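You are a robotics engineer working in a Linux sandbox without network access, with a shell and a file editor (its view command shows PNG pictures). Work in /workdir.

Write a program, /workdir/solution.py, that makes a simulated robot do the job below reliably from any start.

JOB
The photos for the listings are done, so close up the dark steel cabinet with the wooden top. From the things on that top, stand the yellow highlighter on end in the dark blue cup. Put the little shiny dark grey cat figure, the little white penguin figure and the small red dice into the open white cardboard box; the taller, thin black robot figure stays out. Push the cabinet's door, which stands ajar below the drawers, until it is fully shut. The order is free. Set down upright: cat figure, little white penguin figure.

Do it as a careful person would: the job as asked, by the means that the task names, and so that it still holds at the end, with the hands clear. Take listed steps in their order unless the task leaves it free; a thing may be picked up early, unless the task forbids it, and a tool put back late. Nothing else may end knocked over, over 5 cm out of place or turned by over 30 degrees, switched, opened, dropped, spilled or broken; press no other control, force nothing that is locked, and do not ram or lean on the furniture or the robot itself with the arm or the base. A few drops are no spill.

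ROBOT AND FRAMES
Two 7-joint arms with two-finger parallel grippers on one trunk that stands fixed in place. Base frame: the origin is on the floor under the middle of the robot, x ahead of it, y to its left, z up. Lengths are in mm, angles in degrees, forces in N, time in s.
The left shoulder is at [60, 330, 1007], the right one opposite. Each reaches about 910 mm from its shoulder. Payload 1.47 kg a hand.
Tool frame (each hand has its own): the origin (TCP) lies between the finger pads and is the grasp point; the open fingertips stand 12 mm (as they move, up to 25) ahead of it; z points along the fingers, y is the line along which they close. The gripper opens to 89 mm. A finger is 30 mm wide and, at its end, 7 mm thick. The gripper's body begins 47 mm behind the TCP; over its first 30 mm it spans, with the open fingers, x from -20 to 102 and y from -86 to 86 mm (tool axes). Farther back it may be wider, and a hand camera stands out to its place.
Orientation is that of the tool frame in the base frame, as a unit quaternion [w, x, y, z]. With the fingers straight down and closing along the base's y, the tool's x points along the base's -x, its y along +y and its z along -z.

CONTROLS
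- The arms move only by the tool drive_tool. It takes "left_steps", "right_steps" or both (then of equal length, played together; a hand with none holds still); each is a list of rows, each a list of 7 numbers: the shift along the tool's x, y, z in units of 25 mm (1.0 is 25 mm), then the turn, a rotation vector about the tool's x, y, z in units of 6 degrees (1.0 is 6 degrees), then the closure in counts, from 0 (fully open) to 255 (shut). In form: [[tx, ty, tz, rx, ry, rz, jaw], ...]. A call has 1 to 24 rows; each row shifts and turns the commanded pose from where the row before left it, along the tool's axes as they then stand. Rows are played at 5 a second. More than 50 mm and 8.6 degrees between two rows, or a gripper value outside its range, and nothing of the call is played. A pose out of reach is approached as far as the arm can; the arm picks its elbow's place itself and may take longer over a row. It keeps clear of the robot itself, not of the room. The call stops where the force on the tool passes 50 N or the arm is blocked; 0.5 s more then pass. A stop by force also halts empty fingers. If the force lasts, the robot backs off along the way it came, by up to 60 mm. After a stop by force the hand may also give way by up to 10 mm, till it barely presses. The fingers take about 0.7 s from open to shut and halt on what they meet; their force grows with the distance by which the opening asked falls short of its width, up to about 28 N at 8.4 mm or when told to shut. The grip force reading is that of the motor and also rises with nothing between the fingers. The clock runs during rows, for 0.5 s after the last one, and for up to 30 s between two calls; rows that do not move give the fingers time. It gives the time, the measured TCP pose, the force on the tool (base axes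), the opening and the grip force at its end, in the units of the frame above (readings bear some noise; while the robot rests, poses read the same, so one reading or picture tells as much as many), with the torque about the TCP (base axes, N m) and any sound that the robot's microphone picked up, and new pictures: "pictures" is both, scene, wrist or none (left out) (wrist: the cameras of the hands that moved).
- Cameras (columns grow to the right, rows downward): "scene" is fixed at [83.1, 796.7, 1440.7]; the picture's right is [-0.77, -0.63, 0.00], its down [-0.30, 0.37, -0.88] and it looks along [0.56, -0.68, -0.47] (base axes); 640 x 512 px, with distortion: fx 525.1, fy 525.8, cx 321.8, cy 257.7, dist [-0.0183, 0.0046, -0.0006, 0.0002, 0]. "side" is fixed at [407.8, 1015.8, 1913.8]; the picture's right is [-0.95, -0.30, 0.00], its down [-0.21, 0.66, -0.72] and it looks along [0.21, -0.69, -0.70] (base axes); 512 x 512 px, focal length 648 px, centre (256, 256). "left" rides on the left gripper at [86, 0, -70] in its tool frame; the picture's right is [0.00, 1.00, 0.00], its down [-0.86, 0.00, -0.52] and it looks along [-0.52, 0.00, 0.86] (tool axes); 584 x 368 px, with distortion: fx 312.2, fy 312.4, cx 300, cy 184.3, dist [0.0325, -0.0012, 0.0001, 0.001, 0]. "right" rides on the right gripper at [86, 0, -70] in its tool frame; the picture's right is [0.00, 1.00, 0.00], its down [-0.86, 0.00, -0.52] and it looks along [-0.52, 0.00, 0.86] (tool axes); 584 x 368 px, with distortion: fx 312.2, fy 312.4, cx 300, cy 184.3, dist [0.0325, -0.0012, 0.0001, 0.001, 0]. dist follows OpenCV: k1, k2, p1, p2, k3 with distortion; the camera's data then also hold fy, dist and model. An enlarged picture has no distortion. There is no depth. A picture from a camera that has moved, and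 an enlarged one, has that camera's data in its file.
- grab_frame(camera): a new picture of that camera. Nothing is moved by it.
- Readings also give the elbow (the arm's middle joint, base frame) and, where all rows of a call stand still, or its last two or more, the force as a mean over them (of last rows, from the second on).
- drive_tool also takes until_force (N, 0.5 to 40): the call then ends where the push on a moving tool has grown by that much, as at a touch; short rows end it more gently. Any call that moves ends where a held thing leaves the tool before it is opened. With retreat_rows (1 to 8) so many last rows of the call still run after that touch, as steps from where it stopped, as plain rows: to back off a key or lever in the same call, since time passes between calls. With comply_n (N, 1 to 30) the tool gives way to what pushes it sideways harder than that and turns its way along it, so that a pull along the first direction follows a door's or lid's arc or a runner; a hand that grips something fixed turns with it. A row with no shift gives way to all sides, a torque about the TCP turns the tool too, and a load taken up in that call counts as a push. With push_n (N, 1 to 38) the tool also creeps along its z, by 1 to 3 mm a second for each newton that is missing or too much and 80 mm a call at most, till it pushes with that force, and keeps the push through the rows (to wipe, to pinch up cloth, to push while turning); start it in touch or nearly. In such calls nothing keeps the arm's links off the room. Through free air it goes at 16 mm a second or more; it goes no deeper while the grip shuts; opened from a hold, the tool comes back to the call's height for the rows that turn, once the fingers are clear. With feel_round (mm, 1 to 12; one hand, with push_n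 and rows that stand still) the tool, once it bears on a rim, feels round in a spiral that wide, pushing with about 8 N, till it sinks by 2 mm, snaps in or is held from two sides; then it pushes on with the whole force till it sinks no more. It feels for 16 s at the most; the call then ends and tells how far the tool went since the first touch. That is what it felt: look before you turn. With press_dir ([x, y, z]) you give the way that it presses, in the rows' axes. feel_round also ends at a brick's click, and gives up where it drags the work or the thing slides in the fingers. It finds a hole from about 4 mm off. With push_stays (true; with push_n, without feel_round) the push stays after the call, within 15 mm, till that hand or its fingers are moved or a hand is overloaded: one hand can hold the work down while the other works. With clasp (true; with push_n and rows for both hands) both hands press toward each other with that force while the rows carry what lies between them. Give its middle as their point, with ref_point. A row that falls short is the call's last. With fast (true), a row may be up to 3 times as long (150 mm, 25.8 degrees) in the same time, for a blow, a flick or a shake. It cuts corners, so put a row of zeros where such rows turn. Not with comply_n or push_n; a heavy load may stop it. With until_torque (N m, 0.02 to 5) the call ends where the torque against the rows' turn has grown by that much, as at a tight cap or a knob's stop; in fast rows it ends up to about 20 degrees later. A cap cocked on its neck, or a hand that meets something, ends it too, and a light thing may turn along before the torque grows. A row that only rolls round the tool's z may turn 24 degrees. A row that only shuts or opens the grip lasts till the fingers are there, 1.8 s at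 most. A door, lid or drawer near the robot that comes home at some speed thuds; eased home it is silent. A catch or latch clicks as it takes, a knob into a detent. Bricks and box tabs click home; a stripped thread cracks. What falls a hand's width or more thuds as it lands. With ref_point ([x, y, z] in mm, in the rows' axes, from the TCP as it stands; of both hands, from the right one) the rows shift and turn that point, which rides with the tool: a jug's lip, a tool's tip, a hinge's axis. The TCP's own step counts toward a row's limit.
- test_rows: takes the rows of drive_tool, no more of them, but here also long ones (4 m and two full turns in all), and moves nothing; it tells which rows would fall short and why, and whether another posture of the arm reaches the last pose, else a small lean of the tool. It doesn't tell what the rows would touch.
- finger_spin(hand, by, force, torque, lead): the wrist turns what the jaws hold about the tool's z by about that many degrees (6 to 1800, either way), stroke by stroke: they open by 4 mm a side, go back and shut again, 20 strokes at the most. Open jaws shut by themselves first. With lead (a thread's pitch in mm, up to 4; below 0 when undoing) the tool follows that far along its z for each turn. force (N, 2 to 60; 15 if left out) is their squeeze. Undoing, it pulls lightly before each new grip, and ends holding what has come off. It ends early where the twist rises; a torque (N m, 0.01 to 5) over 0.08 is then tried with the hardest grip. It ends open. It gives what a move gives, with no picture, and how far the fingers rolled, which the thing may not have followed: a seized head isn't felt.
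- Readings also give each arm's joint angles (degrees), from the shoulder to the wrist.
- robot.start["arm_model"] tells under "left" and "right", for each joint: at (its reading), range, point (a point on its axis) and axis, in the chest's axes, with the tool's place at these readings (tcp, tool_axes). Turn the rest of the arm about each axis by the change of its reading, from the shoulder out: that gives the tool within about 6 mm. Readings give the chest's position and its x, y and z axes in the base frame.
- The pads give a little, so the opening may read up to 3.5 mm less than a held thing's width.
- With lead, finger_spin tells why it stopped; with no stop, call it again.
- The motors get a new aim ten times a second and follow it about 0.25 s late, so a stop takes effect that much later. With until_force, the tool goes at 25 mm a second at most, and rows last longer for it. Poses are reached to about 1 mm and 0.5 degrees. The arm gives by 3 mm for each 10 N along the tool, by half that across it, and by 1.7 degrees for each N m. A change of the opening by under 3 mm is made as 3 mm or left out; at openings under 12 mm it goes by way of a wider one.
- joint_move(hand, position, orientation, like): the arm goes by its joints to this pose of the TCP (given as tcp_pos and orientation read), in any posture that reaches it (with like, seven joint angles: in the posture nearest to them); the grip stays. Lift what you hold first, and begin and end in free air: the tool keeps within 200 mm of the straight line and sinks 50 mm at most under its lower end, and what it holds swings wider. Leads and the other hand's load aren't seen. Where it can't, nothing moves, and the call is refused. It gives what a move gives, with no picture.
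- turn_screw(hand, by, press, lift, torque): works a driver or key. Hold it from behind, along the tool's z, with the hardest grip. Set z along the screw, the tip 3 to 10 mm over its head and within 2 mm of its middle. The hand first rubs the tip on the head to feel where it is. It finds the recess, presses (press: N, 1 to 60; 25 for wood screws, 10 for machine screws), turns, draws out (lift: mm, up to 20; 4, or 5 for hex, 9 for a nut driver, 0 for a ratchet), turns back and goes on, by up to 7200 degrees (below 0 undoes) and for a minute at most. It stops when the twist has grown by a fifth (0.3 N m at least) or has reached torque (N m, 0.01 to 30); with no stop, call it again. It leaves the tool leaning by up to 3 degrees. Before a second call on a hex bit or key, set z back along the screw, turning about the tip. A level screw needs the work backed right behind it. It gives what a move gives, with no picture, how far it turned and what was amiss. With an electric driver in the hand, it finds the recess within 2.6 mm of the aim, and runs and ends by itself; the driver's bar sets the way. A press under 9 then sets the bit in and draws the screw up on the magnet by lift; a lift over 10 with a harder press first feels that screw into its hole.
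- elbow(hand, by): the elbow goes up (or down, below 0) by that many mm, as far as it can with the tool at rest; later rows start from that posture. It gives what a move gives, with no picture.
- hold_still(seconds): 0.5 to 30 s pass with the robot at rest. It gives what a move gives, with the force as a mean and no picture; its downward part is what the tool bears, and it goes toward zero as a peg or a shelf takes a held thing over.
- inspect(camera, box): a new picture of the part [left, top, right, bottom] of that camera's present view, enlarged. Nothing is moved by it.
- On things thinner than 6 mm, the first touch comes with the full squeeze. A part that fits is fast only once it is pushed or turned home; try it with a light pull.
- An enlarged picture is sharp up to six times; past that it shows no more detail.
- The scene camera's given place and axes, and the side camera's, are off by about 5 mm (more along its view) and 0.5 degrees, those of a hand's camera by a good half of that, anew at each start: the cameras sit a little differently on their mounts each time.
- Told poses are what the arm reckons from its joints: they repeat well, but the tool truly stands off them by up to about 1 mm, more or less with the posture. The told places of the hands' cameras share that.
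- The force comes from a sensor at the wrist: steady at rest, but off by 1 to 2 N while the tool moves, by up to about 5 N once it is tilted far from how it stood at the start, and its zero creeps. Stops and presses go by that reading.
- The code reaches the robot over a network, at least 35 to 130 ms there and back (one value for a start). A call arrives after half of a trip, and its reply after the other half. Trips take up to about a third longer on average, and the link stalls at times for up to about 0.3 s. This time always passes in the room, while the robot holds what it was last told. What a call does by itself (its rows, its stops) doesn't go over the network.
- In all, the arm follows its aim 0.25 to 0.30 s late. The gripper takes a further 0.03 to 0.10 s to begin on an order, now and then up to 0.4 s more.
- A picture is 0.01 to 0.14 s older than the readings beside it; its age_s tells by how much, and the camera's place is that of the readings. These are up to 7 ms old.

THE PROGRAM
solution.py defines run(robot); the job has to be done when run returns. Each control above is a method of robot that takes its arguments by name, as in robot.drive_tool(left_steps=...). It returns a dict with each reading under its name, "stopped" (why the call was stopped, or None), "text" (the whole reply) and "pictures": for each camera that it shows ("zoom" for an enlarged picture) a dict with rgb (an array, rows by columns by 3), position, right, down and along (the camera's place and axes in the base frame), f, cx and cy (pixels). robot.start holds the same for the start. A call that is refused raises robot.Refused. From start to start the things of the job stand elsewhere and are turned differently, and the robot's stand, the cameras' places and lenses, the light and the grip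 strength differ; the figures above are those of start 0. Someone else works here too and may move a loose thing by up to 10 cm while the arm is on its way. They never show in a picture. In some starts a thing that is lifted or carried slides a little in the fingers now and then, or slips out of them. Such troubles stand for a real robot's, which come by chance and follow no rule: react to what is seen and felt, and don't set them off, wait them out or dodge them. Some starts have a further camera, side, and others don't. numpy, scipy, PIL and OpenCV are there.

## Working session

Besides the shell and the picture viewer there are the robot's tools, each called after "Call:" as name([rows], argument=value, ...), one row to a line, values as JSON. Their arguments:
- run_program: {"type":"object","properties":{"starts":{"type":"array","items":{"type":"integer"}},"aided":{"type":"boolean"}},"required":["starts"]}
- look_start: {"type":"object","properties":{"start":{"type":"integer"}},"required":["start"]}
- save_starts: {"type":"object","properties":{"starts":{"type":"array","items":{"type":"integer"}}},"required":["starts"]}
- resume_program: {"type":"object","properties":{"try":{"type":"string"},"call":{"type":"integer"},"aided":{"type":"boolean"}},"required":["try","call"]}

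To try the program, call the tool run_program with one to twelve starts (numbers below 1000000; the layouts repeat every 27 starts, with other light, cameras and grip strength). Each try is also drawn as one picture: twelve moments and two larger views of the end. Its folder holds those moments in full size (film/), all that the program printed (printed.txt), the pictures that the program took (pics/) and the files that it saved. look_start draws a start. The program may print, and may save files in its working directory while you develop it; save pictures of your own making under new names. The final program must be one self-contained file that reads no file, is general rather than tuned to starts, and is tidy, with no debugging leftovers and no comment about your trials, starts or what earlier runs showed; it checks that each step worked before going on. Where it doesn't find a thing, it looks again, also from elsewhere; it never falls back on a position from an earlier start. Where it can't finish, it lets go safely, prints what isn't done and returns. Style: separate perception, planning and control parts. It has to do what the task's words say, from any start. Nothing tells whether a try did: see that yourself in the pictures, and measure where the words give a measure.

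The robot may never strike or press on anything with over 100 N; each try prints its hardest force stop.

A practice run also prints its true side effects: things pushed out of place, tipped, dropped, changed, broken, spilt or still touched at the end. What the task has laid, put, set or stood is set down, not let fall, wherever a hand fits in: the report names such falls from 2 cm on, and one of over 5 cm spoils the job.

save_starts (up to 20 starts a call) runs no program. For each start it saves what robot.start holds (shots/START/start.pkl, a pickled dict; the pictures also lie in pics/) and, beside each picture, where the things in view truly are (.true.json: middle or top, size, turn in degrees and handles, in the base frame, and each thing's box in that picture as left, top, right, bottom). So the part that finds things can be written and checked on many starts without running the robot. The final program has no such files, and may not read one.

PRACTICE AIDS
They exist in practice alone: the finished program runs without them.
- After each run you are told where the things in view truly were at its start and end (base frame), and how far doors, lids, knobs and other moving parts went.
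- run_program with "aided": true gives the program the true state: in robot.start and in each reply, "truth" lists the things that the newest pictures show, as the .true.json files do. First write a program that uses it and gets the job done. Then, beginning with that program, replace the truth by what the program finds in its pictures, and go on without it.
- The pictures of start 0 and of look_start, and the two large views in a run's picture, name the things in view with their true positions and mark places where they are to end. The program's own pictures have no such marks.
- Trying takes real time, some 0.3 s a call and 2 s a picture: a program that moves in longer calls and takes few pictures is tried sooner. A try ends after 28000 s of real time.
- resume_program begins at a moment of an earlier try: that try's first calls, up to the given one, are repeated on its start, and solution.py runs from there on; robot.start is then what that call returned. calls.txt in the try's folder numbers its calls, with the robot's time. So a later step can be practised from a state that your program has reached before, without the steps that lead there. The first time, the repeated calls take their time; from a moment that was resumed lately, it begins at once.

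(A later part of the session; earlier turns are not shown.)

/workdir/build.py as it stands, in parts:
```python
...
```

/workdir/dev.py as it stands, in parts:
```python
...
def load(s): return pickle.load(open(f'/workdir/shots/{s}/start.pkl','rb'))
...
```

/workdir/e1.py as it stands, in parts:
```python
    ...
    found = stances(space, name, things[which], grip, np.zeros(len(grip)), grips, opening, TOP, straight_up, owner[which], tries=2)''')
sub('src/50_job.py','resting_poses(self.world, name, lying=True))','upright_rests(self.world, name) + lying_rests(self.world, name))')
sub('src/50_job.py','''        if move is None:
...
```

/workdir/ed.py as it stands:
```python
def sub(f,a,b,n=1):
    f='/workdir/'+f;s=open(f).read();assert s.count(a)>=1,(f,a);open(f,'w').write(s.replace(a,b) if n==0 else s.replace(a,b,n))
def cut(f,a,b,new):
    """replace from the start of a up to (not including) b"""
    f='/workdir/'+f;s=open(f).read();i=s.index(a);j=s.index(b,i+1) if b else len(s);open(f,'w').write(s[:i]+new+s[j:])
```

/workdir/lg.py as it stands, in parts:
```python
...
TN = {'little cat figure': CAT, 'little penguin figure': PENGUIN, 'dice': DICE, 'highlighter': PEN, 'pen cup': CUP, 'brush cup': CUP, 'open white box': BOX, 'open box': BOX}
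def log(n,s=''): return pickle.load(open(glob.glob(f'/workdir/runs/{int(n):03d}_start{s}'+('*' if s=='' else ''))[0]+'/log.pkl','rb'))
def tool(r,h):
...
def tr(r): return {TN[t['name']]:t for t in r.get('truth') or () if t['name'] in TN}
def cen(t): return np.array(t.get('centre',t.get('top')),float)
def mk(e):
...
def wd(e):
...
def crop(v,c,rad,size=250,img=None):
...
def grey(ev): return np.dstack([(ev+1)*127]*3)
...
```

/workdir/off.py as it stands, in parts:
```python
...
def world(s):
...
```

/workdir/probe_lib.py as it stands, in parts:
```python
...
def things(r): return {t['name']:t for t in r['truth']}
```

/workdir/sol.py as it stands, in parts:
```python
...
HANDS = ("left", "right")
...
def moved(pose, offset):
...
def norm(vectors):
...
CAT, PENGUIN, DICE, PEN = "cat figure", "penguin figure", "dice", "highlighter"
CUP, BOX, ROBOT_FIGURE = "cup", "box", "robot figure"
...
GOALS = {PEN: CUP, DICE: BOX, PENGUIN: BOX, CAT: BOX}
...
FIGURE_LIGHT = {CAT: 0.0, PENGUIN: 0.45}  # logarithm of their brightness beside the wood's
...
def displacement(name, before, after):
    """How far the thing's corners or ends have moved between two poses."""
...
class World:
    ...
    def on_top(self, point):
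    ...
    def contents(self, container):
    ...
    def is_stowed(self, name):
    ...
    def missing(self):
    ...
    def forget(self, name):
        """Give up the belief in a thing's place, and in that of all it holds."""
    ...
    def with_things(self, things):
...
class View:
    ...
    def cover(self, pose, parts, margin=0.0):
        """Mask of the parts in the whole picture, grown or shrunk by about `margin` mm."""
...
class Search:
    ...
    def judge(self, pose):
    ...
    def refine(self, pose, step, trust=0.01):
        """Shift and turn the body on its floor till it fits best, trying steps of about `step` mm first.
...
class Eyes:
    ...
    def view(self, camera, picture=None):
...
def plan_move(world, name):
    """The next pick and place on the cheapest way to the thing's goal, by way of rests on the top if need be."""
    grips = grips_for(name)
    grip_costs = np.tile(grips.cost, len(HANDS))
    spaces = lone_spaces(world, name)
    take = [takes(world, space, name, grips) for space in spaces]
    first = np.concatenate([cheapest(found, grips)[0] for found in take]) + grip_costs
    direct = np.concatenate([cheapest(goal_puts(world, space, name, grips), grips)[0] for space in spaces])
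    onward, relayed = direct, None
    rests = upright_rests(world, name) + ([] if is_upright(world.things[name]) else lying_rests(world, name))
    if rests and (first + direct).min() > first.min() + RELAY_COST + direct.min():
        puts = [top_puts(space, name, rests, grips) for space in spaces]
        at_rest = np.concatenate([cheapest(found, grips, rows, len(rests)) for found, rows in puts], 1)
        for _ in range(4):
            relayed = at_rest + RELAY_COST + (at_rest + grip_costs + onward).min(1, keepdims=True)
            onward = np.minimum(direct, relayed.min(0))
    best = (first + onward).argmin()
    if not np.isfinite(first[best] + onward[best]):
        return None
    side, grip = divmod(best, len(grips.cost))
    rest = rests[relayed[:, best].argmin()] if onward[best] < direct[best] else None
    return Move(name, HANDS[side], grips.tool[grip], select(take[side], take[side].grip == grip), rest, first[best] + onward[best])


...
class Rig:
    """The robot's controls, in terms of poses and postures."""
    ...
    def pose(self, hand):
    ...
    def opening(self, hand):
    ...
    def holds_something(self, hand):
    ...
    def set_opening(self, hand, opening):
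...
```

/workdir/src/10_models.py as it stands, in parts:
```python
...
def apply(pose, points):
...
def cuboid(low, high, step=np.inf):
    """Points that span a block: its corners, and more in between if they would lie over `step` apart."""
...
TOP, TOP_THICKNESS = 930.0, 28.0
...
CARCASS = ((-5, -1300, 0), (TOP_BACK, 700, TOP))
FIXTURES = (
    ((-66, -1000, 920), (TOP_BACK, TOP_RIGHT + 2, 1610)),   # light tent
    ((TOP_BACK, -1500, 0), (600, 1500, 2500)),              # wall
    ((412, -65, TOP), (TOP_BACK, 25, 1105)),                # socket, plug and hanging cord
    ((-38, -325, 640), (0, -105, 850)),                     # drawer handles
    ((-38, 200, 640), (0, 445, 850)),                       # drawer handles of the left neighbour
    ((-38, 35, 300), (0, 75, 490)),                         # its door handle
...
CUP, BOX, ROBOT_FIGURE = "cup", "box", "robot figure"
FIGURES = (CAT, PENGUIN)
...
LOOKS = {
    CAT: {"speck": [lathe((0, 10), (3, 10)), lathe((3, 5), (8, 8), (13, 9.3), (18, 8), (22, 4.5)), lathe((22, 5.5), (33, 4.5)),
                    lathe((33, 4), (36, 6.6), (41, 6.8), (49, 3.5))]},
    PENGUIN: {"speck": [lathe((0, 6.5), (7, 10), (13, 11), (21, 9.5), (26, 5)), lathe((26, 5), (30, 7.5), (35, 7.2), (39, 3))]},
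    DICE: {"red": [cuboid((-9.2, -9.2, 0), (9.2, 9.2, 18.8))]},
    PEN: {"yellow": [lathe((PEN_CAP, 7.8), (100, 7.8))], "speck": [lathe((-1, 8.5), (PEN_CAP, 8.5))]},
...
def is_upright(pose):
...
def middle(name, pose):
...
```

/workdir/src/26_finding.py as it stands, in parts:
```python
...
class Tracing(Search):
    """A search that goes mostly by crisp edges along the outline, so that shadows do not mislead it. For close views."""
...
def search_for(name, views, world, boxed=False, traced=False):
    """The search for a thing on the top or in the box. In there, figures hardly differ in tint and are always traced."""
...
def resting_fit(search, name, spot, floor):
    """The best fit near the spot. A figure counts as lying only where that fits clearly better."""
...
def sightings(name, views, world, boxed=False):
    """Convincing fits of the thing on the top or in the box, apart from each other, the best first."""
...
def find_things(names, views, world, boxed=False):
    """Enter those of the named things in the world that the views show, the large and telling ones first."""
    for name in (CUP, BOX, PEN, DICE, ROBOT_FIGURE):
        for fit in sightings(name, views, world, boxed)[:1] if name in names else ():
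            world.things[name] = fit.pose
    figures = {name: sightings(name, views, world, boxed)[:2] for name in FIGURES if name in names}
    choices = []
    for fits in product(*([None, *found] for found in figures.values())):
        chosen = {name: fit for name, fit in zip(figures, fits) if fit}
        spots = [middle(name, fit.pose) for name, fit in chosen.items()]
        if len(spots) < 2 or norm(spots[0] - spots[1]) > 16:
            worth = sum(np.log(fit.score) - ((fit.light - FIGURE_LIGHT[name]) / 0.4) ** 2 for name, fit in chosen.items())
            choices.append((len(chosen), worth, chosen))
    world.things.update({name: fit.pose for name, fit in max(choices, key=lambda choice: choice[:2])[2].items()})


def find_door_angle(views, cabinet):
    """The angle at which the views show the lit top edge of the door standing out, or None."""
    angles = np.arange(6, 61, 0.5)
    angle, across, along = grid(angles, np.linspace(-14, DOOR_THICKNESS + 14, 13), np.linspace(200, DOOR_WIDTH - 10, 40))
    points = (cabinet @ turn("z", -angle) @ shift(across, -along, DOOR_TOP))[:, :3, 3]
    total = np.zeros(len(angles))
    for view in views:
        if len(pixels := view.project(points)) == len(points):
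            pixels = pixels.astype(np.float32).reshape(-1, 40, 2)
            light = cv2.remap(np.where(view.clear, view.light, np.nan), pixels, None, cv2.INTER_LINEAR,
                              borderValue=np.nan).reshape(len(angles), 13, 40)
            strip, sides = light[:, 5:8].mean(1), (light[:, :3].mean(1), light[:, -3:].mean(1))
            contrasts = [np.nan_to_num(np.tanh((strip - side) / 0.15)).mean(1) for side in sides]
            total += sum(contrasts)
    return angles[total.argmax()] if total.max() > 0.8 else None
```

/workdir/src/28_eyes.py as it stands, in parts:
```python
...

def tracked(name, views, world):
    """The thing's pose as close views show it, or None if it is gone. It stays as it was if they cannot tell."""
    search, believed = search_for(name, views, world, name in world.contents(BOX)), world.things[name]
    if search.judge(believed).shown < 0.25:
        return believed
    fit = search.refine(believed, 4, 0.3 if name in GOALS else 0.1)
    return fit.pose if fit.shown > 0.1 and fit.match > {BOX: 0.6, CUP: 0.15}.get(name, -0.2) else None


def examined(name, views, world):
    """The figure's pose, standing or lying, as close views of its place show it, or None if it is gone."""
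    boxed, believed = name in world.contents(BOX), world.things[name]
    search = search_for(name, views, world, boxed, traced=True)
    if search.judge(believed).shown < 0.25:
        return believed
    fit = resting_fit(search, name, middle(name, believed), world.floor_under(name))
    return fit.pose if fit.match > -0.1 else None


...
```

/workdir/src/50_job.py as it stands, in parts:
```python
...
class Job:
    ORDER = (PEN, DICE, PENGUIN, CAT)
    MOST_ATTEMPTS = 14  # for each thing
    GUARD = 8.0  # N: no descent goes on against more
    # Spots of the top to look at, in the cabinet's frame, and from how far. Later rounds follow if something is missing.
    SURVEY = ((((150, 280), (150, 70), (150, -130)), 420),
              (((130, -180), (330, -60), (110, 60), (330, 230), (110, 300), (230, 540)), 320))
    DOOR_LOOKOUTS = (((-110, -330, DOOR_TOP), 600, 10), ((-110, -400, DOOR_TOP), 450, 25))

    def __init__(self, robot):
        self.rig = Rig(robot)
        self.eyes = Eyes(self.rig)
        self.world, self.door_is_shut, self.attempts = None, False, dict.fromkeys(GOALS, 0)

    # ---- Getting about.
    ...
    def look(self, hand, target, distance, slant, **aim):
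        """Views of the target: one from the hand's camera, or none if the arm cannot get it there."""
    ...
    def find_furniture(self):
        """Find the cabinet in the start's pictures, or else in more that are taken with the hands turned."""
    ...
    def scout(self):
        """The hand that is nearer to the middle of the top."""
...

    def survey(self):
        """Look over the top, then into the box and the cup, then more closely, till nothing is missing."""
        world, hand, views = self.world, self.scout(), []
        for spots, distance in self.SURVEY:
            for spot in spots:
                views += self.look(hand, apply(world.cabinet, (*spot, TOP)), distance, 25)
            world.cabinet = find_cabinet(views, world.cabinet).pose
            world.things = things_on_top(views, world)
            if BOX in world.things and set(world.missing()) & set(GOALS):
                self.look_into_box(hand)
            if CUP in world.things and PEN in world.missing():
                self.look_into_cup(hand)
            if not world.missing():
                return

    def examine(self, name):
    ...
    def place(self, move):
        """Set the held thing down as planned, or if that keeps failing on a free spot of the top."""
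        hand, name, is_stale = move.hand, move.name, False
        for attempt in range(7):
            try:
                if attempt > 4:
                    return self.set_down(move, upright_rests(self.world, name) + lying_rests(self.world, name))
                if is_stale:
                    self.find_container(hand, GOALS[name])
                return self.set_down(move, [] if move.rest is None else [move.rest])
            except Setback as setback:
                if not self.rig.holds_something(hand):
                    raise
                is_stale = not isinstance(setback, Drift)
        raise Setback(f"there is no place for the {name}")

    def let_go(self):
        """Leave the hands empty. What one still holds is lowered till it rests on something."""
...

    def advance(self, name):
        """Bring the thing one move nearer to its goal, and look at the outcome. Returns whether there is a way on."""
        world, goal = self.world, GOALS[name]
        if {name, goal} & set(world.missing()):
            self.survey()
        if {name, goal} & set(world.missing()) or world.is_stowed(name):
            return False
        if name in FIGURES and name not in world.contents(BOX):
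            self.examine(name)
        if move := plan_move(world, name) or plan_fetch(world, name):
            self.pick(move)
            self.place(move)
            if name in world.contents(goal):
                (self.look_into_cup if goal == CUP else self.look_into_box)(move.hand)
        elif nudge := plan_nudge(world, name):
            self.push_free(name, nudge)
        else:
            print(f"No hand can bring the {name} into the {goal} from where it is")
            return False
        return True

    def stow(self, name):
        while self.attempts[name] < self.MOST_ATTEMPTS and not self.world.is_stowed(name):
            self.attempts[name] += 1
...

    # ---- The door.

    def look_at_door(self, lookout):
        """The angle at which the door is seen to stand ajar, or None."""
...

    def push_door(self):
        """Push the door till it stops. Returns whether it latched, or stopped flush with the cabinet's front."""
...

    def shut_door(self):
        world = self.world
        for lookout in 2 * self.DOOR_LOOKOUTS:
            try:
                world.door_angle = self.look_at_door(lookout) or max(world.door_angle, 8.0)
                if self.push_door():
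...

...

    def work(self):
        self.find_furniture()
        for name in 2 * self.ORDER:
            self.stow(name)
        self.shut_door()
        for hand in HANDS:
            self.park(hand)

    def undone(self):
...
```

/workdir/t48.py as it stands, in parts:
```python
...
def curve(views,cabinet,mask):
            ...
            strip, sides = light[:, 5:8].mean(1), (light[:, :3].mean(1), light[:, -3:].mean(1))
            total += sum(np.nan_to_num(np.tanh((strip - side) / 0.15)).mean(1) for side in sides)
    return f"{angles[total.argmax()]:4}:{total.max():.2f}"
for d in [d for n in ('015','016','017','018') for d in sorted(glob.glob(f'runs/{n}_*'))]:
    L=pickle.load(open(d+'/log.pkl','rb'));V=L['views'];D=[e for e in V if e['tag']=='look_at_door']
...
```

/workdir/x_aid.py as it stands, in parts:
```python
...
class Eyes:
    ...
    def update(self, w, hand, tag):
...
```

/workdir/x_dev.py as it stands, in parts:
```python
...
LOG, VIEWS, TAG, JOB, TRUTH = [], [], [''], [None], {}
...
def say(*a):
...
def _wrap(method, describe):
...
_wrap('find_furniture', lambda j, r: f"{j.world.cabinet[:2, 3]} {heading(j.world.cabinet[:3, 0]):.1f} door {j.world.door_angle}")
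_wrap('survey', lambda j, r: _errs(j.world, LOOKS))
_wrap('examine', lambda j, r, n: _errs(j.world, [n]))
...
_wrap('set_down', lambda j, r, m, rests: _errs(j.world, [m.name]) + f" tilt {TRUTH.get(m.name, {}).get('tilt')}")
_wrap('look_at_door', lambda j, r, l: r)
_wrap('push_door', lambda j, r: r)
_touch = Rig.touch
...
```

```bash
cd /workdir && python3 - <<'E'
from ed import *
sub('src/10_models.py','''FIXTURES = (
''','''DRAWER_HANDLES = ((-38, -325, 640), (0, -105, 850))
FIXTURES = (
    DRAWER_HANDLES,
''')
sub('src/10_models.py',"    ((-38, -325, 640), (0, -105, 850)),                     # drawer handles\n","")
sub('src/26_finding.py','''            light = cv2.remap(np.where(view.clear, view.light, np.nan), pixels, None, cv2.INTER_LINEAR,
''','''            clear = view.clear & ~view.cover(cabinet, [cuboid(*DRAWER_HANDLES)], 6)
            light = cv2.remap(np.where(clear, view.light, np.nan), pixels, None, cv2.INTER_LINEAR,
''')
sub('src/26_finding.py','''            contrasts = [np.nan_to_num(np.tanh((strip - side) / 0.15)).mean(1) for side in sides]
            total += sum(contrasts)
    return angles[total.argmax()] if total.max() > 0.8 else None''','''            total += sum(np.nan_to_num(np.tanh((strip - side) / 0.15)).mean(1) for side in sides)
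    return angles[total.argmax()] if total.max() > 0.3 + 0.35 * len(views) else None''')
cut('src/50_job.py',"    def look_at_door(","    def push_door",'''    def look_at_door(self):
        """The angle at which the door is seen to stand ajar, or None."""
        views = []
        for spot, distance, slant in self.DOOR_LOOKOUTS:
            views += self.look(self.scout(), apply(self.world.cabinet, spot), distance, slant)
        return find_door_angle(views, self.world.cabinet)

''')
sub('src/50_job.py',"for lookout in 2 * self.DOOR_LOOKOUTS:","for _ in range(4):")
sub('src/50_job.py',"self.look_at_door(lookout)","self.look_at_door()",0)
sub('x_dev.py',"_wrap('look_at_door', lambda j, r, l: r)","_wrap('look_at_door', lambda j, r: r)")
sub('x_dev.py',"_wrap('survey', lambda j, r: _errs","_wrap('survey', lambda j, r, *a: _errs")
E
cat > t49.py <<'E'
from lg import *
import sys
for d in [d for n in ('015','016','017','018') for d in sorted(glob.glob(f'runs/{n}_*'))][int(sys.argv[1])::2]:
    L=pickle.load(open(d+'/log.pkl','rb'));E=[e for e in L['views'] if e['tag']=='look_into_box']
    if d.endswith('017_start69'): continue
    a,b=E[-2:];vs=[mk(a),mk(b)];w=wd(b);T=b['truth'];out=d[5:].replace('_start',' ')
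    for bel in FIGURES:
        if bel not in w.contents(BOX): continue
        p=middle(bel,w.things[bel]);w2=w.with_things({k:v for k,v in w.things.items() if k!=bel});out+=f' || {bel[:3]}'
        for n in (bel,FIGURES[1-FIGURES.index(bel)]):
            s=search_for(bel,vs,w,True,True);s=Tracing(LOOKS[n],s.witnesses);f=resting_fit(s,n,p,TOP+3)
            out+=f" {'U' if is_upright(f.pose) else 'L'} s{f.score:.0f} m{f.match:.2f} f{f.filled:.2f} l{f.light:.2f};"
    print(out,flush=True)
E
export OMP_NUM_THREADS=1; (python3 t49.py 0 > a0.txt & python3 t49.py 1 > a1.txt; wait); cat a0.txt a1.txt
```

```text
015 11 || cat U s1923 m0.75 f1.00 l0.12; U s2005 m0.98 f1.00 l0.06; || pen U s1639 m0.66 f1.00 l0.45; U s1420 m0.39 f0.99 l0.47;
015 2 || cat U s1855 m0.62 f1.00 l-0.23; U s2033 m0.86 f1.00 l-0.22; || pen U s1803 m0.68 f1.00 l0.29; U s1430 m0.32 f1.00 l0.28;
016 33 || cat U s2436 m0.97 f1.00 l-0.10; U s2136 m0.87 f1.00 l-0.15; || pen U s2048 m0.93 f1.00 l0.40; L s1941 m0.58 f0.79 l0.33;
016 44 || cat U s1630 m0.43 f1.00 l-0.40; U s1590 m0.40 f1.00 l-0.37; || pen U s1697 m0.44 f1.00 l0.45; L s835 m-0.10 f0.76 l0.42;
016 51 || cat U s2781 m1.08 f1.00 l-0.09; U s2249 m0.94 f1.00 l-0.08; || pen U s1820 m0.72 f1.00 l0.29; U s1684 m0.54 f1.00 l0.29;
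017 59 || cat U s2261 m0.80 f1.00 l-0.08; U s1918 m0.72 f1.00 l-0.06; || pen U s1244 m0.25 f0.98 l0.47; U s1157 m0.13 f0.98 l0.47;
017 63 || cat U s1446 m0.52 f0.96 l-0.23; U s1536 m0.62 f1.00 l-0.23; || pen U s1775 m0.57 f0.98 l0.52; U s853 m-0.10 f0.90 l0.49;
017 66 || cat U s2003 m0.84 f1.00 l-0.25; U s1735 m0.68 f1.00 l-0.26; || pen U s2069 m0.79 f1.00 l0.35; U s1366 m0.15 f0.99 l0.33;
018 72 || cat U s1842 m0.49 f0.98 l-0.21; U s1539 m0.41 f1.00 l-0.18; || pen U s1473 m0.34 f0.99 l0.45; U s649 m-0.24 f0.87 l0.44;
018 76 || cat U s2034 m0.91 f1.00 l-0.36; U s1723 m0.71 f1.00 l-0.36; || pen U s1339 m0.30 f1.00 l0.18; U s987 m-0.00 f0.95 l0.18;
018 79 || cat U s2228 m0.82 f1.00 l-0.10; U s1696 m0.58 f1.00 l-0.08; || pen U s1952 m0.91 f1.00 l0.22; U s1868 m0.80 f1.00 l0.25;
015 19 || cat U s1746 m0.52 f0.99 l-0.11; U s1565 m0.49 f1.00 l-0.10; || pen U s1487 m0.56 f1.00 l-0.02; U s1363 m0.44 f1.00 l0.01;
016 27 || cat U s1901 m0.59 f1.00 l-0.32; U s1958 m0.74 f1.00 l-0.40; || pen U s1820 m0.57 f1.00 l0.33; U s1354 m0.13 f0.98 l0.33;
016 40 || cat U s1500 m0.36 f0.99 l-0.20; U s1609 m0.52 f1.00 l-0.22; || pen U s1440 m0.55 f1.00 l-0.31; U s1471 m0.56 f0.99 l-0.14;
016 48 || cat U s2299 m1.17 f1.00 l-0.63; U s2096 m1.00 f1.00 l-0.68; || pen U s1702 m0.59 f1.00 l0.27; U s1561 m0.38 f1.00 l0.26;
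017 58 || cat U s2541 m0.90 f1.00 l-0.04; L s2059 m0.67 f0.93 l-0.06; || pen U s1215 m0.21 f0.97 l0.47; L s1052 m0.04 f0.77 l0.43;
017 61 || cat U s1944 m0.75 f1.00 l-0.50; U s1746 m0.66 f1.00 l-0.51; || pen U s1613 m0.47 f1.00 l0.29; U s1099 m0.03 f0.94 l0.30;
017 64 || cat U s2419 m0.92 f1.00 l-0.17; U s2038 m0.81 f1.00 l-0.17; || pen U s1378 m0.36 f1.00 l0.06; U s1278 m0.24 f1.00 l0.07;
017 68 || cat U s2220 m0.61 f1.00 l0.08; U s2322 m0.92 f1.00 l0.06; || pen U s1441 m0.36 f1.00 l0.34; U s1257 m0.15 f0.97 l0.34;
018 69 || cat U s2104 m0.77 f1.00 l-0.12; U s1649 m0.56 f1.00 l-0.11; || pen U s1747 m0.63 f1.00 l0.33; U s1274 m0.21 f1.00 l0.32;
018 74 || cat U s1774 m0.64 f1.00 l-0.23; U s1473 m0.52 f1.00 l-0.22; || pen U s1596 m0.52 f1.00 l0.42; U s932 m-0.03 f0.92 l0.42;
018 77 || pen U s2120 m1.01 f1.00 l-0.06; U s2301 m1.12 f1.00 l-0.11;
018 80 || cat U s2118 m0.85 f1.00 l-0.01; U s1941 m0.80 f1.00 l-0.03; || pen U s1853 m0.61 f1.00 l0.55; U s1235 m0.08 f0.94 l0.54;
```

```bash
cd /workdir && python3 - <<'E'
from ed import *
sub('src/28_eyes.py',"    return fit.pose if fit.match > -0.1 else None","    return fit.pose if fit.match > -0.1 and fit.filled > 0.5 else None")
sub('src/50_job.py','''    def survey(self):
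        """Look over the top, then into the box and the cup, then more closely, till nothing is missing."""''','''    def survey(self, thorough):
        """Look over the top, and into the box and the cup. Then look more closely, if thorough or if something is missing."""''')
sub('src/50_job.py','''            if not world.missing():
                return
''','''            if not (thorough or world.missing()):
                return
''')
sub('src/50_job.py',"            self.survey()\n","            self.survey(thorough=self.attempts[name] > 2)\n")
cut('src/50_job.py',"    def work(self):","        self.shut_door()",'''    def work(self):
        self.find_furniture()
        for name in self.ORDER:
            self.stow(name)
        for name in self.ORDER:
            if not self.world.is_stowed(name):
                self.stow(name, afresh=True)
''')
E
cat > t50.py <<'E'
from lg import *
import sys
for s in sys.argv[2:]:
    L=log(sys.argv[1],s);last={}
    for i,e in enumerate(L['log']):
        for n,t in tr(e['reply']).items():
            c=cen(t)
            if n in last and norm(c-last[n][0])>15 and c[2]<965 and last[n][0][2]<965 and n not in (CUP,BOX):
                h='left';print(s,n,'calls',last[n][1],i+1,e['tag'],last[n][0],c,'hand dist',*[int(norm(tool(e['reply'],h)[:3,3]-last[n][0])) for h in HANDS])
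            last[n]=(c,i+1)
E
python3 t50.py 018 74 80; grep -n "" runs/018_start74/notes.txt | sed -n 6,14p | cut -c1-150
```

```text
80 dice calls 70 71 pick [592.  72. 939.] [626.  17. 939.] hand dist 44 763
80 dice calls 107 108 set_down [764. 217. 958.] [765. 216. 943.] hand dist 7 978
6:94 #56 look_into_cup  cup[0,-1] hig[-7,13]
7:110 #61 pick X the dice is not where it was
8:122 #71 survey  cat[-2,0] pen[1,0] dic[0,1] hig[-7,13] rob[247,951] cup[0,-1] box[0,0]
9:138 #83 pick X the dice is not where it was
10:156 #93 survey  cat[0,1] pen[2,0] dic[0,0] hig[-7,13] rob[247,953] cup[0,-1] box[0,0]
11:178 #107 pick dice l cost 0.0 w18.9 h27 rest False
12:195    touch True dz2.2 w18.9
13:199 #121 set_down  dic[2,0] tilt 0
14:218 #132 look_into_box  box[1,0] dic[1,0] missing []
```

```bash
cd /workdir && python3 build.py lib; cat > t51.py <<'E'
from lg import *
L=log('018','74');ims=[];ev=[]
for e in L['views']:
    if e['tag']=='pick' and 61<e['call']<122:
        v=mk(e);w=wd(e);s=search_for(DICE,[v],w);p=w.things[DICE];j=s.judge(p);f=s.refine(p,4,0.3)
        print(e['call'],f"shown{j.shown:.2f} m{j.match:.2f} -> sh{f.shown:.2f} m{f.match:.2f} d{displacement(DICE,p,f.pose):.1f} dist{norm(v.position-p[:3,3]):.0f}")
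        ims.append(crop(v,middle(DICE,p),35,180));ev.append(crop(v,middle(DICE,p),35,180,grey(s.witnesses[0][1]['red'])))
cv2.imwrite('v.png',np.vstack([np.hstack(ims),np.hstack(ev)])[...,::-1])
E
OMP_NUM_THREADS=1 python3 t51.py
```

```text
66 shown0.64 m0.40 -> sh0.59 m0.73 d2.2 dist192
68 shown0.52 m0.23 -> sh0.52 m0.28 d0.5 dist167
70 shown0.46 m-0.40 -> sh0.42 m-0.36 d1.9 dist148
88 shown0.67 m0.14 -> sh0.66 m0.21 d0.8 dist191
90 shown0.59 m0.23 -> sh0.58 m0.28 d0.8 dist166
92 shown0.45 m-0.42 -> sh0.27 m-0.29 d7.6 dist148
112 shown0.80 m0.68 -> sh0.78 m0.78 d0.7 dist193
114 shown0.53 m0.56 -> sh0.53 m0.57 d0.6 dist166
116 shown0.45 m-0.07 -> sh0.45 m-0.05 d0.6 dist148
118 shown0.57 m0.56 -> sh0.56 m0.59 d0.6 dist138
```

View /workdir/v.png

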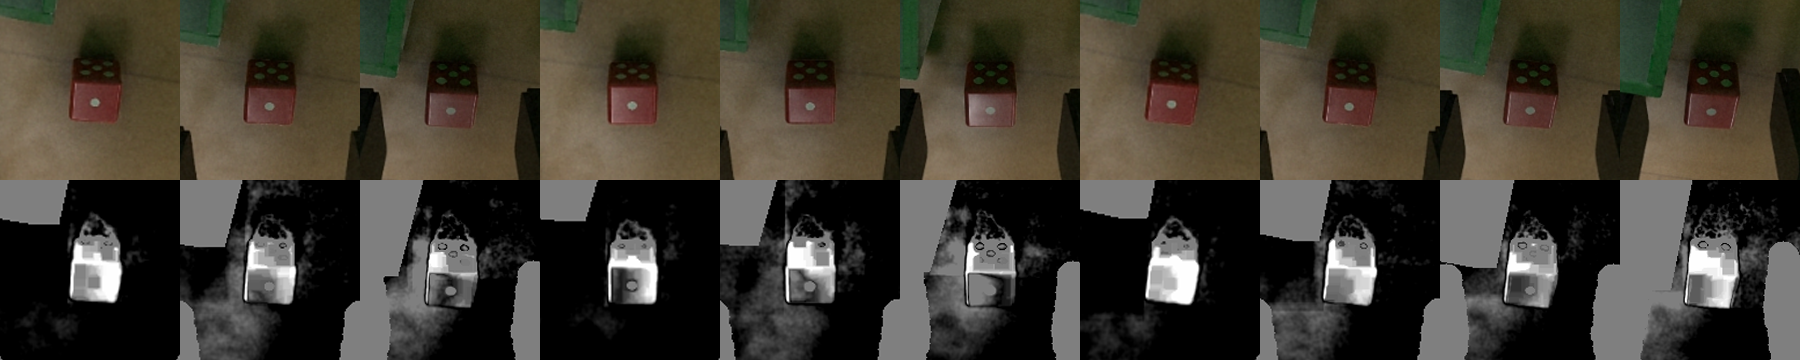

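```bash
cd /workdir && cat > t52.py <<'E'
from lg import *
import sys
R={};rg=np.random.default_rng(0)
for d in [d for n in ('016','017','018') for d in sorted(glob.glob(f'runs/{n}_*'))][int(sys.argv[1])::2]:
    if d.endswith('017_start69') or d.endswith('77'): continue
    L=pickle.load(open(d+'/log.pkl','rb'))
    for e in L['views']:
        if e['tag']!='pick': continue
        w=wd(e);n=min((n for n in GOALS if n in w.things),key=lambda n:norm((middle(n,w.things[n])-apply(e['tool'],(0,0,40)))[:2]));p=w.things[n]
        if n not in e['truth'] or norm((cen(e['truth'][n])-middle(n,p))[:2])>8 or n in w.contents(BOX): continue
        v=mk(e);s=search_for(n,[v],w)
        if s.judge(p).shown<0.25: R.setdefault((n,'hid'),[]).append(0);continue
        R.setdefault((n,'there'),[]).append(s.refine(p,4,0.3).match)
        for k in range(3):
            a=rg.uniform(0,6.3);q=moved(p,rg.uniform(28,60)*np.array([np.cos(a),np.sin(a),0]))
            if displacement(n,p,q)<28 or s.judge(q).shown<0.25: continue
            f=s.refine(q,4,0.3)
            if displacement(n,q,f.pose)<9: R.setdefault((n,'gone'),[]).append(f.match)
pickle.dump(R,open(f'r{sys.argv[1]}.pkl','wb'))
E
export OMP_NUM_THREADS=1; (python3 t52.py 0 & python3 t52.py 1; wait); python3 - <<'E'
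import pickle,numpy as np
A,B=[pickle.load(open(f'/workdir/r{i}.pkl','rb')) for i in (0,1)]
for k in sorted({*A,*B}):
    v=np.sort(A.get(k,[])+B.get(k,[]));print(k,len(v),(v[:8] if k[1]=='there' else v[-8:]).round(2))
E
```

```text
('cat figure', 'gone') 99 [-0.81 -0.65 -0.63 -0.37 -0.2  -0.18 -0.03  0.2 ]
('cat figure', 'hid') 2 [0 0]
('cat figure', 'there') 92 [0.91 0.96 0.97 0.98 0.98 0.98 0.98 0.99]
('dice', 'gone') 81 [0. 0. 0. 0. 0. 0. 0. 0.]
('dice', 'hid') 1 [0]
('dice', 'there') 90 [-0.36 -0.29 -0.05  0.21  0.28  0.28  0.45  0.57]
('highlighter', 'gone') 46 [-1.   -1.   -1.   -0.99 -0.97 -0.91 -0.59 -0.16]
('highlighter', 'hid') 2 [0 0]
('highlighter', 'there') 82 [-0.09  0.28  0.48  0.49  0.53  0.59  0.59  0.6 ]
('penguin figure', 'gone') 72 [-1.   -1.   -1.   -0.26 -0.1   0.56  0.98  1.  ]
('penguin figure', 'there') 76 [0.33 0.41 0.52 0.6  0.74 0.8  0.86 0.89]
```

```bash
cd /workdir && sed -i 's/if displacement(n,q,f.pose)<9:/if displacement(n,q,f.pose)<9 and f.shown>0.1:/' t52.py; export OMP_NUM_THREADS=1; (python3 t52.py 0 & python3 t52.py 1; wait); python3 - <<'E'
import pickle,numpy as np
A,B=[pickle.load(open(f'/workdir/r{i}.pkl','rb')) for i in (0,1)]
for k in sorted({*A,*B}):
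    v=np.sort(A.get(k,[])+B.get(k,[]));print(k,len(v),v[-8:].round(2)) if k[1]=='gone' else 0
E
```

```text
('cat figure', 'gone') 90 [-0.84 -0.81 -0.65 -0.63 -0.2  -0.18 -0.03  0.2 ]
('dice', 'gone') 69 [-1.   -1.   -1.   -1.   -1.   -1.   -1.   -0.97]
('highlighter', 'gone') 46 [-1.   -1.   -1.   -0.99 -0.97 -0.91 -0.59 -0.16]
('penguin figure', 'gone') 61 [-1.   -1.   -1.   -1.   -1.    0.56  0.98  1.  ]
```

```bash
cd /workdir && python3 - <<'E'
from ed import *
sub('src/28_eyes.py',"fit.match > {BOX: 0.6, CUP: 0.15}.get(name, -0.2) else None","fit.match > LEAST_MATCH.get(name, -0.2) else None")
sub('src/28_eyes.py',"def tracked(","LEAST_MATCH = {BOX: 0.6, CUP: 0.15, PEN: -0.55, DICE: -0.7}  # sheen and shade leave little of a small thing's tint\n\n\ndef tracked(")
sub('src/50_job.py',"        self.world, self.door_is_shut, self.attempts = None, False, dict.fromkeys(GOALS, 0)\n","        self.world, self.is_stale, self.door_is_shut = None, True, False\n")
sub('src/50_job.py',"    MOST_ATTEMPTS = 14  # for each thing\n","    MOST_ATTEMPTS = 6  # for each thing in each round\n")
sub('src/50_job.py',"    def advance(self, name):","    def advance(self, name, thorough):")
sub('src/50_job.py','''        if {name, goal} & set(world.missing()):
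            self.survey(thorough=self.attempts[name] > 2)
''','''        if self.is_stale or {name, goal} & set(world.missing()):
            self.survey(thorough)
            self.is_stale = False
''')
cut('src/50_job.py',"    def stow(self","    # ---- The door",'''    def stow(self, name, thorough):
        for _ in range(self.MOST_ATTEMPTS):
            try:
                if self.world.is_stowed(name) or not self.advance(name, thorough):
                    return
            except Drift:
                continue
            except Setback as setback:
                print(f"Looking again, since {setback}")
                self.let_go()
                self.world.forget(name)
                self.is_stale = True

''')
cut('src/50_job.py',"    def work(self):","        self.shut_door()",'''    def work(self):
        self.find_furniture()
        for thorough in (False, True, True):
            self.is_stale = True
            for name in self.ORDER:
                self.stow(name, thorough)
''')
sub('src/50_job.py',"hand, name, is_stale = move.hand, move.name, False","hand, name, has_moved = move.hand, move.name, False")
sub('src/50_job.py',"                if is_stale:\n","                if has_moved:\n")
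sub('src/50_job.py',"is_stale = not isinstance","has_moved = not isinstance")
sub('src/50_job.py',"Later rounds follow if something is missing.","The second list is for a closer look.")
sub('x_dev.py',"_wrap('push_door'","_wrap('push_free', lambda j, r, n, u: f'{n} {u.hand} by {(u.way[2] - u.way[1])[:2, 3]}')\n_wrap('push_door'")
E
cat > x_slip.py <<'E'


# ---------------- dev: let go of things on purpose, to practise the recovery
MOST_VIEWS = 260
SLIP = {}
_call2 = Rig.call
def _slipping(self, control, **a):
    r = _call2(self, control, **a); job = JOB[0]
    if not SLIP:
        g = np.random.default_rng(int(abs(self.robot.start['left_tcp_pos'][0] * 1000 + self.robot.start['right_tcp_pos'][1] * 10)))
        SLIP['todo'] = {n: int(g.integers(2)) for n in ([PEN] if g.random() < 0.5 else []) + [FIGURES[g.integers(2)]]}
    name = job and job.world and job.world.held
    if name in SLIP['todo'] and (control == 'joint_move' or TAG[-1] == 'pick'):
        SLIP['todo'][name] -= 1
        hand = next(h for h in HANDS if self.loads[h] is not None)
        if SLIP['todo'][name] < 0:
            del SLIP['todo'][name]
            if self.holds_something(hand) and job.world.on_top(self.pose(hand)[:3, 3] - 60 * job.world.cabinet[:3, 0]):
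                say('LET GO of', name, self.pose(hand)[:3, 3]); o = self.opening(hand)
                self.set_opening(hand, o + 6); self.set_opening(hand, 0)
    return r
Rig.call = _slipping
E
python3 build.py dev; python3 -c "import solution"
```

```text
(no output)
```

Call:
run_program(starts=[77,74], aided=true)

```text
start 77: the program ran to its end; ended at 644 s after 460 calls; force stops 0; side effects: none; picture: runs/019_start77/film.png
truly, at the start (base frame, mm): highlighter middle [463.0, 502.0, 937.0], turned 39.0 degrees; pen cup top [173.0, 663.0, 934.0], turned -120.0 degrees; little cat figure middle [450.0, 562.0, 955.0], turned -36.0 degrees; open white box top [318.0, 755.0, 933.0], turned -92.0 degrees; little penguin figure middle [384.0, 452.0, 950.0], turned -106.0 degrees; dice middle [353.0, 536.0, 939.0], turned 171.0 degrees; second cabinet door middle [392.0, 222.0, 382.0], turned to 25.0 degrees (shut 0.0, open 110.0); light tent button middle [483.0, 221.0, 1130.0], slid to -0.0 (shut 0.0, open 2.0); turntable button middle [654.0, 138.0, 988.0], slid to -0.0 (shut 0.0, open 2.0); turntable plate middle [721.0, 205.0, 1020.0], turned to -0.0 degrees (shut 0.0, open 360.0); photo turntable middle [721.0, 205.0, 975.0], turned -45.0 degrees
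truly, at the end (base frame, mm): highlighter middle [161.0, 654.0, 982.0], turned 64.0 degrees; pen cup top [173.0, 663.0, 934.0], turned -120.0 degrees; little cat figure middle [319.0, 716.0, 958.0], turned 13.0 degrees; open white box top [318.0, 755.0, 933.0], turned -92.0 degrees; little penguin figure middle [328.0, 801.0, 953.0], turned -40.0 degrees; dice middle [338.0, 755.0, 942.0], turned 164.0 degrees; second cabinet door middle [506.0, 299.0, 382.0], turned to -0.0 degrees (shut 0.0, open 110.0); brush cup middle [173.0, 663.0, 985.0], turned -120.0 degrees; open box middle [318.0, 755.0, 960.0], turned -92.0 degrees
truly, parts that move: second cabinet door turns from 0 (shut) to 110 (open) degrees: 25 at the start, 0 to 25 on the way, -0 at the end; light tent button slides from 0 (shut) to 2 (open) mm: -0 at the start, -0 to -0 on the way, -0 at the end; turntable button slides from 0 (shut) to 2 (open) mm: -0 at the start, -0 to -0 on the way, -0 at the end; turntable plate turns from 0 (shut) to 360 (open) degrees: -0 at the start, -0 to -0 on the way, -0 at the end; third cabinet shallow drawer slides from 0 (shut) to 320 (open) mm: 0 at the start, 0 to 0 on the way, 0 at the end; second cabinet shallow drawer slides from 0 (shut) to 320 (open) mm: 0 at the start, 0 to 0 on the way, 0 at the end; second cabinet tool drawer slides from 0 (shut) to 320 (open) mm: 0 at the start, 0 to 0 on the way, 0 at the end; second cabinet lowest drawer slides from 0 (shut) to 320 (open) mm: 0 at the start, 0 to 0 on the way, 0 at the end
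Looking again, since the cat figure is not where it was
All done.

start 74: the program ran to its end; ended at 427 s after 274 calls; force stops 0; side effects: none; picture: runs/019_start74/film.png
truly, at the start (base frame, mm): highlighter middle [564.0, 571.0, 937.0], turned 51.0 degrees; little cat figure middle [467.0, 479.0, 955.0], turned -52.0 degrees; open white box top [401.0, 830.0, 933.0], turned -45.0 degrees; little penguin figure middle [557.0, 454.0, 950.0], turned 97.0 degrees; dice middle [403.0, 683.0, 939.0], turned -38.0 degrees; second cabinet door middle [392.0, 222.0, 382.0], turned to 25.0 degrees (shut 0.0, open 110.0); light tent button middle [483.0, 221.0, 1130.0], slid to -0.0 (shut 0.0, open 2.0); brush cup middle [258.0, 650.0, 985.0], turned 146.0 degrees; turntable button middle [654.0, 138.0, 988.0], slid to -0.0 (shut 0.0, open 2.0)
truly, at the end (base frame, mm): highlighter middle [249.0, 633.0, 983.0], turned 85.0 degrees; little cat figure middle [380.0, 822.0, 958.0], turned -10.0 degrees; open white box top [401.0, 829.0, 933.0], turned -45.0 degrees; little penguin figure middle [393.0, 863.0, 953.0], turned -111.0 degrees; dice middle [421.0, 809.0, 942.0], turned -94.0 degrees; second cabinet door middle [506.0, 299.0, 382.0], turned to -0.0 degrees (shut 0.0, open 110.0); brush cup middle [258.0, 650.0, 985.0], turned 146.0 degrees
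truly, parts that move: second cabinet door turns from 0 (shut) to 110 (open) degrees: 25 at the start, 0 to 25 on the way, -0 at the end; light tent button slides from 0 (shut) to 2 (open) mm: -0 at the start, -0 to -0 on the way, -0 at the end; turntable button slides from 0 (shut) to 2 (open) mm: -0 at the start, -0 to -0 on the way, -0 at the end; third cabinet shallow drawer slides from 0 (shut) to 320 (open) mm: 0 at the start, 0 to 0 on the way, 0 at the end; second cabinet shallow drawer slides from 0 (shut) to 320 (open) mm: 0 at the start, 0 to 0 on the way, 0 at the end; turntable plate turns from 0 (shut) to 360 (open) degrees: -0 at the start, -0 to -0 on the way, -0 at the end; second cabinet tool drawer slides from 0 (shut) to 320 (open) mm: 0 at the start, 0 to 0 on the way, 0 at the end; second cabinet lowest drawer slides from 0 (shut) to 320 (open) mm: 0 at the start, 0 to 0 on the way, 0 at the end
All done.
```

```bash
cd /workdir; cut -c1-170 runs/019_start77/notes.txt; grep door runs/019_start74/notes.txt
```

```text
0 #0 find_furniture [276.1 518.9] 44.6 door 24.5
32 #0 survey  cat[-65,125] pen[62,110] dic[-3,0] hig/L[-1,-2] rob[246,958] cup[-3,0] box[-2,0]
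54 #25 pick high l cost 4.7 w16.1 h88 rest False
83    touch False dz-1.4 w16.1
88 #41 set_down  hig[2,11] tilt 92
93 #58 look_into_cup  cup[0,-2] hig[12,7]
112 #63 pick dice l cost 0.0 w19.2 h27 rest False
129    touch True dz2.0 w19.2
134 #77 set_down  dic[-1,-1] tilt 0
151 #87 look_into_box  box[-2,1] dic[-1,0] missing []
173 #101 examine  pen[63,109]
194 #119 pick peng l cost 0.0 w18.5 h31 rest False
208    touch True dz1.6 w18.5
212 #136 set_down  pen[-69,264] tilt 0
233 #146 look_into_box  box[-1,0] dic[-1,0] pen[-68,262] missing []
253 #163 examine X the cat figure is not where it was
269 #180 survey  cat[60,-263] pen[-68,262] dic[-1,0] hig[12,7] rob[245,953] cup[0,-2] box[-1,0]
288 #194 examine  cat[64,-264]
310 #208 pick cat  l cost 0.0 w16.3 h53 rest False
320 #225 set_down X the box is not where it was
352 #240 look_into_box  box[-2,1] dic[-2,0] pen[-42,29]!TILT42 missing []
352 #233 find_container  box[-2,1]
365 #262 set_down X the box is not where it was
396 #278 look_into_box  box[-2,0] dic[-1,0] pen[-42,30]!TILT42 missing []
396 #271 find_container  box[-2,0]
408 #298 set_down X the box is not where it was
441 #314 look_into_box  box[-1,0] dic[-1,0] pen[-41,30]!TILT42 missing []
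441 #307 find_container  box[-1,0]
453 #336 set_down X the box is not where it was
484 #352 look_into_box  box[-1,0] dic[-1,0] pen[-42,30]!TILT42 missing []
484 #345 find_container  box[-1,0]
504    touch True dz2.4 w15.1
508 #373 set_down  cat[10,89] tilt 0
528 #385 look_into_box  box[-1,0] dic[-1,0] pen[-12,-87] cat[8,87] missing []
550 #401 look_at_door 24.5
616 #418 push_door True
634 #437 look_at_door None
0 #0 find_furniture [276.9 516.3] 44.8 door 24.5
331 #215 look_at_door 24.5
398 #232 push_door True
417 #251 look_at_door None
```

```bash
cd /workdir && cat > t53.py <<'E'
from lg import *
L=log('019','77');ims=[];ev=[]
for e in L['views']:
    if e['tag']=='set_down' and 225<e['call']<380:
        v=mk(e);w=wd(e);s=search_for(BOX,[v],w);p=w.things[BOX];j=s.judge(p);f=s.refine(p,4,0.1)
        print(e['call'],f"shown{j.shown:.2f} m{j.match:.2f} -> sh{f.shown:.2f} m{f.match:.2f} d{displacement(BOX,p,f.pose):.1f} dist{norm(v.position-p[:3,3]):.0f}")
        im=v.rgb.astype(np.uint8).copy();cv2.drawContours(im,cv2.findContours(v.cover(p,LOOKS[BOX]['ridge']).astype(np.uint8),cv2.RETR_LIST,cv2.CHAIN_APPROX_NONE)[0],-1,(255,0,0),1)
        m=s.witnesses[0][1];ims.append(np.hstack([im,grey(m['plain']).astype(np.uint8),grey(m['ridge']/2-1).astype(np.uint8)]))
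cv2.imwrite('v.png',np.vstack(ims[:2])[...,::-1])
E
OMP_NUM_THREADS=1 python3 t53.py
```

```text
230 shown0.64 m0.71 -> sh0.64 m0.72 d1.0 dist243
232 shown0.61 m0.56 -> sh0.62 m0.57 d0.9 dist219
268 shown0.64 m0.71 -> sh0.64 m0.72 d0.8 dist243
270 shown0.62 m0.59 -> sh0.62 m0.60 d0.7 dist219
304 shown0.65 m0.72 -> sh0.65 m0.73 d1.2 dist243
306 shown0.62 m0.59 -> sh0.62 m0.59 d0.8 dist219
342 shown0.64 m0.72 -> sh0.64 m0.73 d1.1 dist243
344 shown0.62 m0.58 -> sh0.62 m0.58 d1.1 dist219
379 shown0.65 m0.72 -> sh0.64 m0.73 d0.7 dist243
```

View /workdir/v.png

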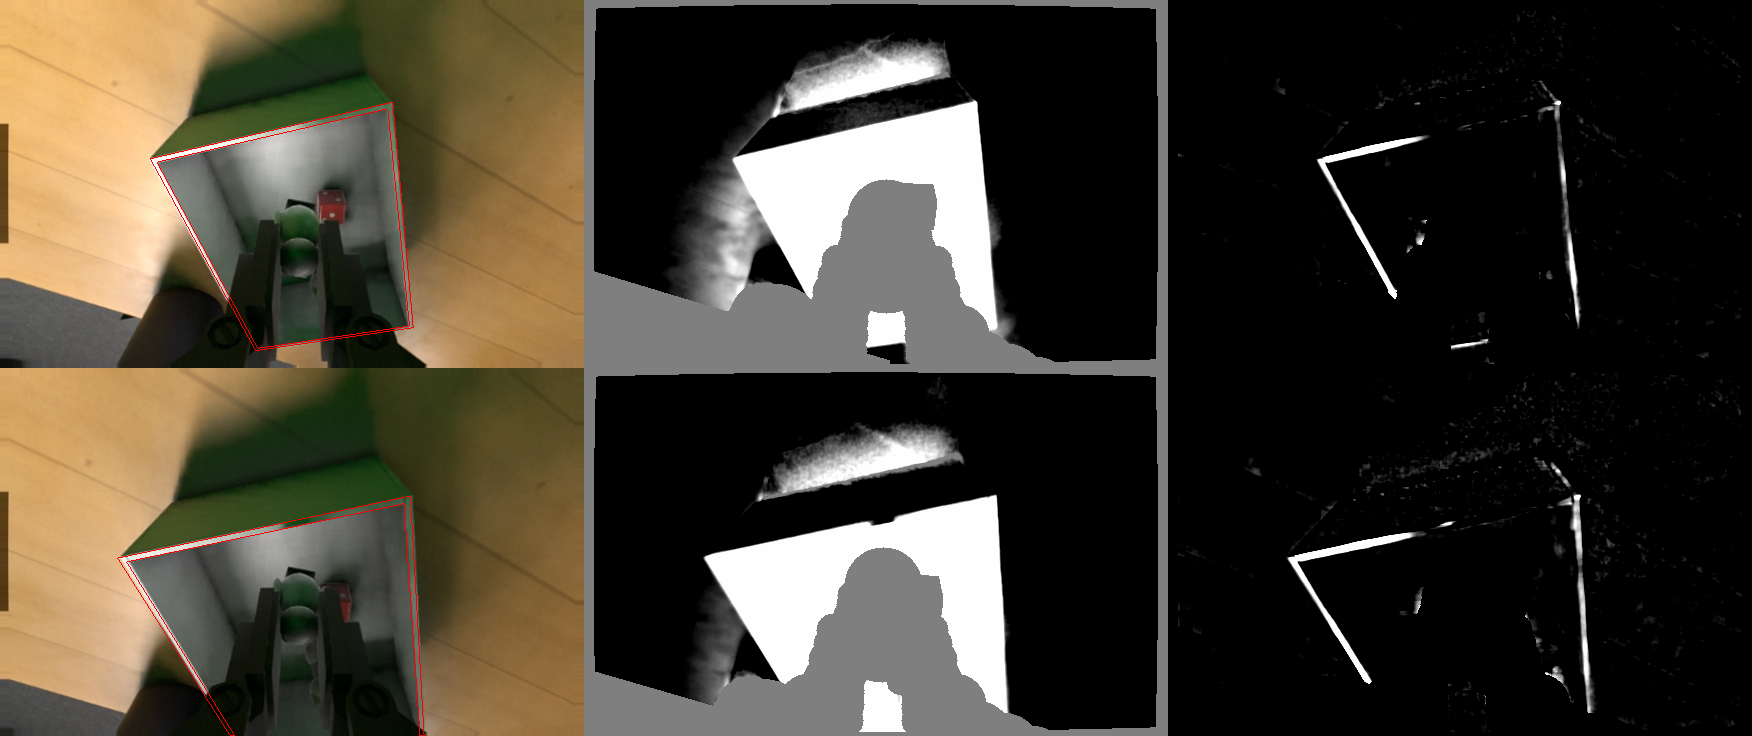

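```bash
cd /workdir && python3 - <<'E'
from ed import *
sub('src/28_eyes.py',"LEAST_MATCH = {BOX: 0.6, CUP: 0.15, PEN: -0.55, DICE: -0.7}  # sheen and shade leave little of a small thing's tint","LEAST_MATCH = {BOX: 0.3, CUP: 0.15, PEN: -0.55, DICE: -0.7}  # sheen and shade may leave little of a thing's tint")
cut('src/26_finding.py',"    figures = {name: sightings","def find_door_angle",'''    options = [[None] + [(name, fit) for fit in sightings(name, views, world, boxed)[:2]] for name in FIGURES if name in names]
    choices = [dict(filter(None, choice)) for choice in product(*options)]
    world.things.update({name: fit.pose for name, fit in max(choices, key=plausibility).items()})


def plausibility(figures):
    """How well some fits, by the figures' names, are borne out by their evidence and their brightness."""
    spots = [middle(name, fit.pose) for name, fit in figures.items()]
    if len(spots) == 2 and norm(spots[0] - spots[1]) < 16:
        return -np.inf
    return sum(np.log(fit.score / 5) - ((fit.light - FIGURE_LIGHT[name]) / 0.4) ** 2 for name, fit in figures.items())


''')
E
python3 build.py lib; cat > t54.py <<'E'
from lg import *
import sys
for d in sorted(glob.glob('runs/01[5-9]_*'))[int(sys.argv[1])::2]:
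    L=pickle.load(open(d+'/log.pkl','rb'));V=L['views']
    i=[k for k,e in enumerate(V) if e['tag']=='survey'][:3];vs=[mk(V[k]) for k in i];nxt=V[i[-1]+1];w=wd(nxt);T=nxt['truth']
    for n in FIGURES: w.things.pop(n,None)
    find_things(FIGURES,vs,w)
    r=[(round(norm((cen(T[n])-middle(n,w.things[n]))[:2])) if n in T else '?') if n in w.things else None for n in FIGURES]
    print(d[5:].replace('_start',':'),r,end='; ',flush=True)
E
export OMP_NUM_THREADS=1; (python3 t54.py 0 > a0.txt & python3 t54.py 1 > a1.txt; wait); cat a0.txt a1.txt; python3 build.py dev slip
```

```text
015:11 [4, 2]; 015:2 [2, 1]; 016:33 [5, 4]; 016:44 [4, 2]; 016:51 [3, 7]; 017:59 [4, 6]; 017:63 [1, 2]; 017:66 [5, 6]; 017:69 [1, 1]; 018:72 [1, 1]; 018:76 [1, 5]; 018:79 [2, 1]; 019:74 [4, 2]; 015:19 [5, 3]; 016:27 [1, 6]; 016:40 [2, 2]; 016:48 [2, 3]; 017:58 [3, 4]; 017:61 [2, 5]; 017:64 [2, 1]; 017:68 [3, 2]; 018:69 [1, 3]; 018:74 [4, 1]; 018:77 [5, None]; 018:80 [5, 3]; 019:77 [4, None]; 
```

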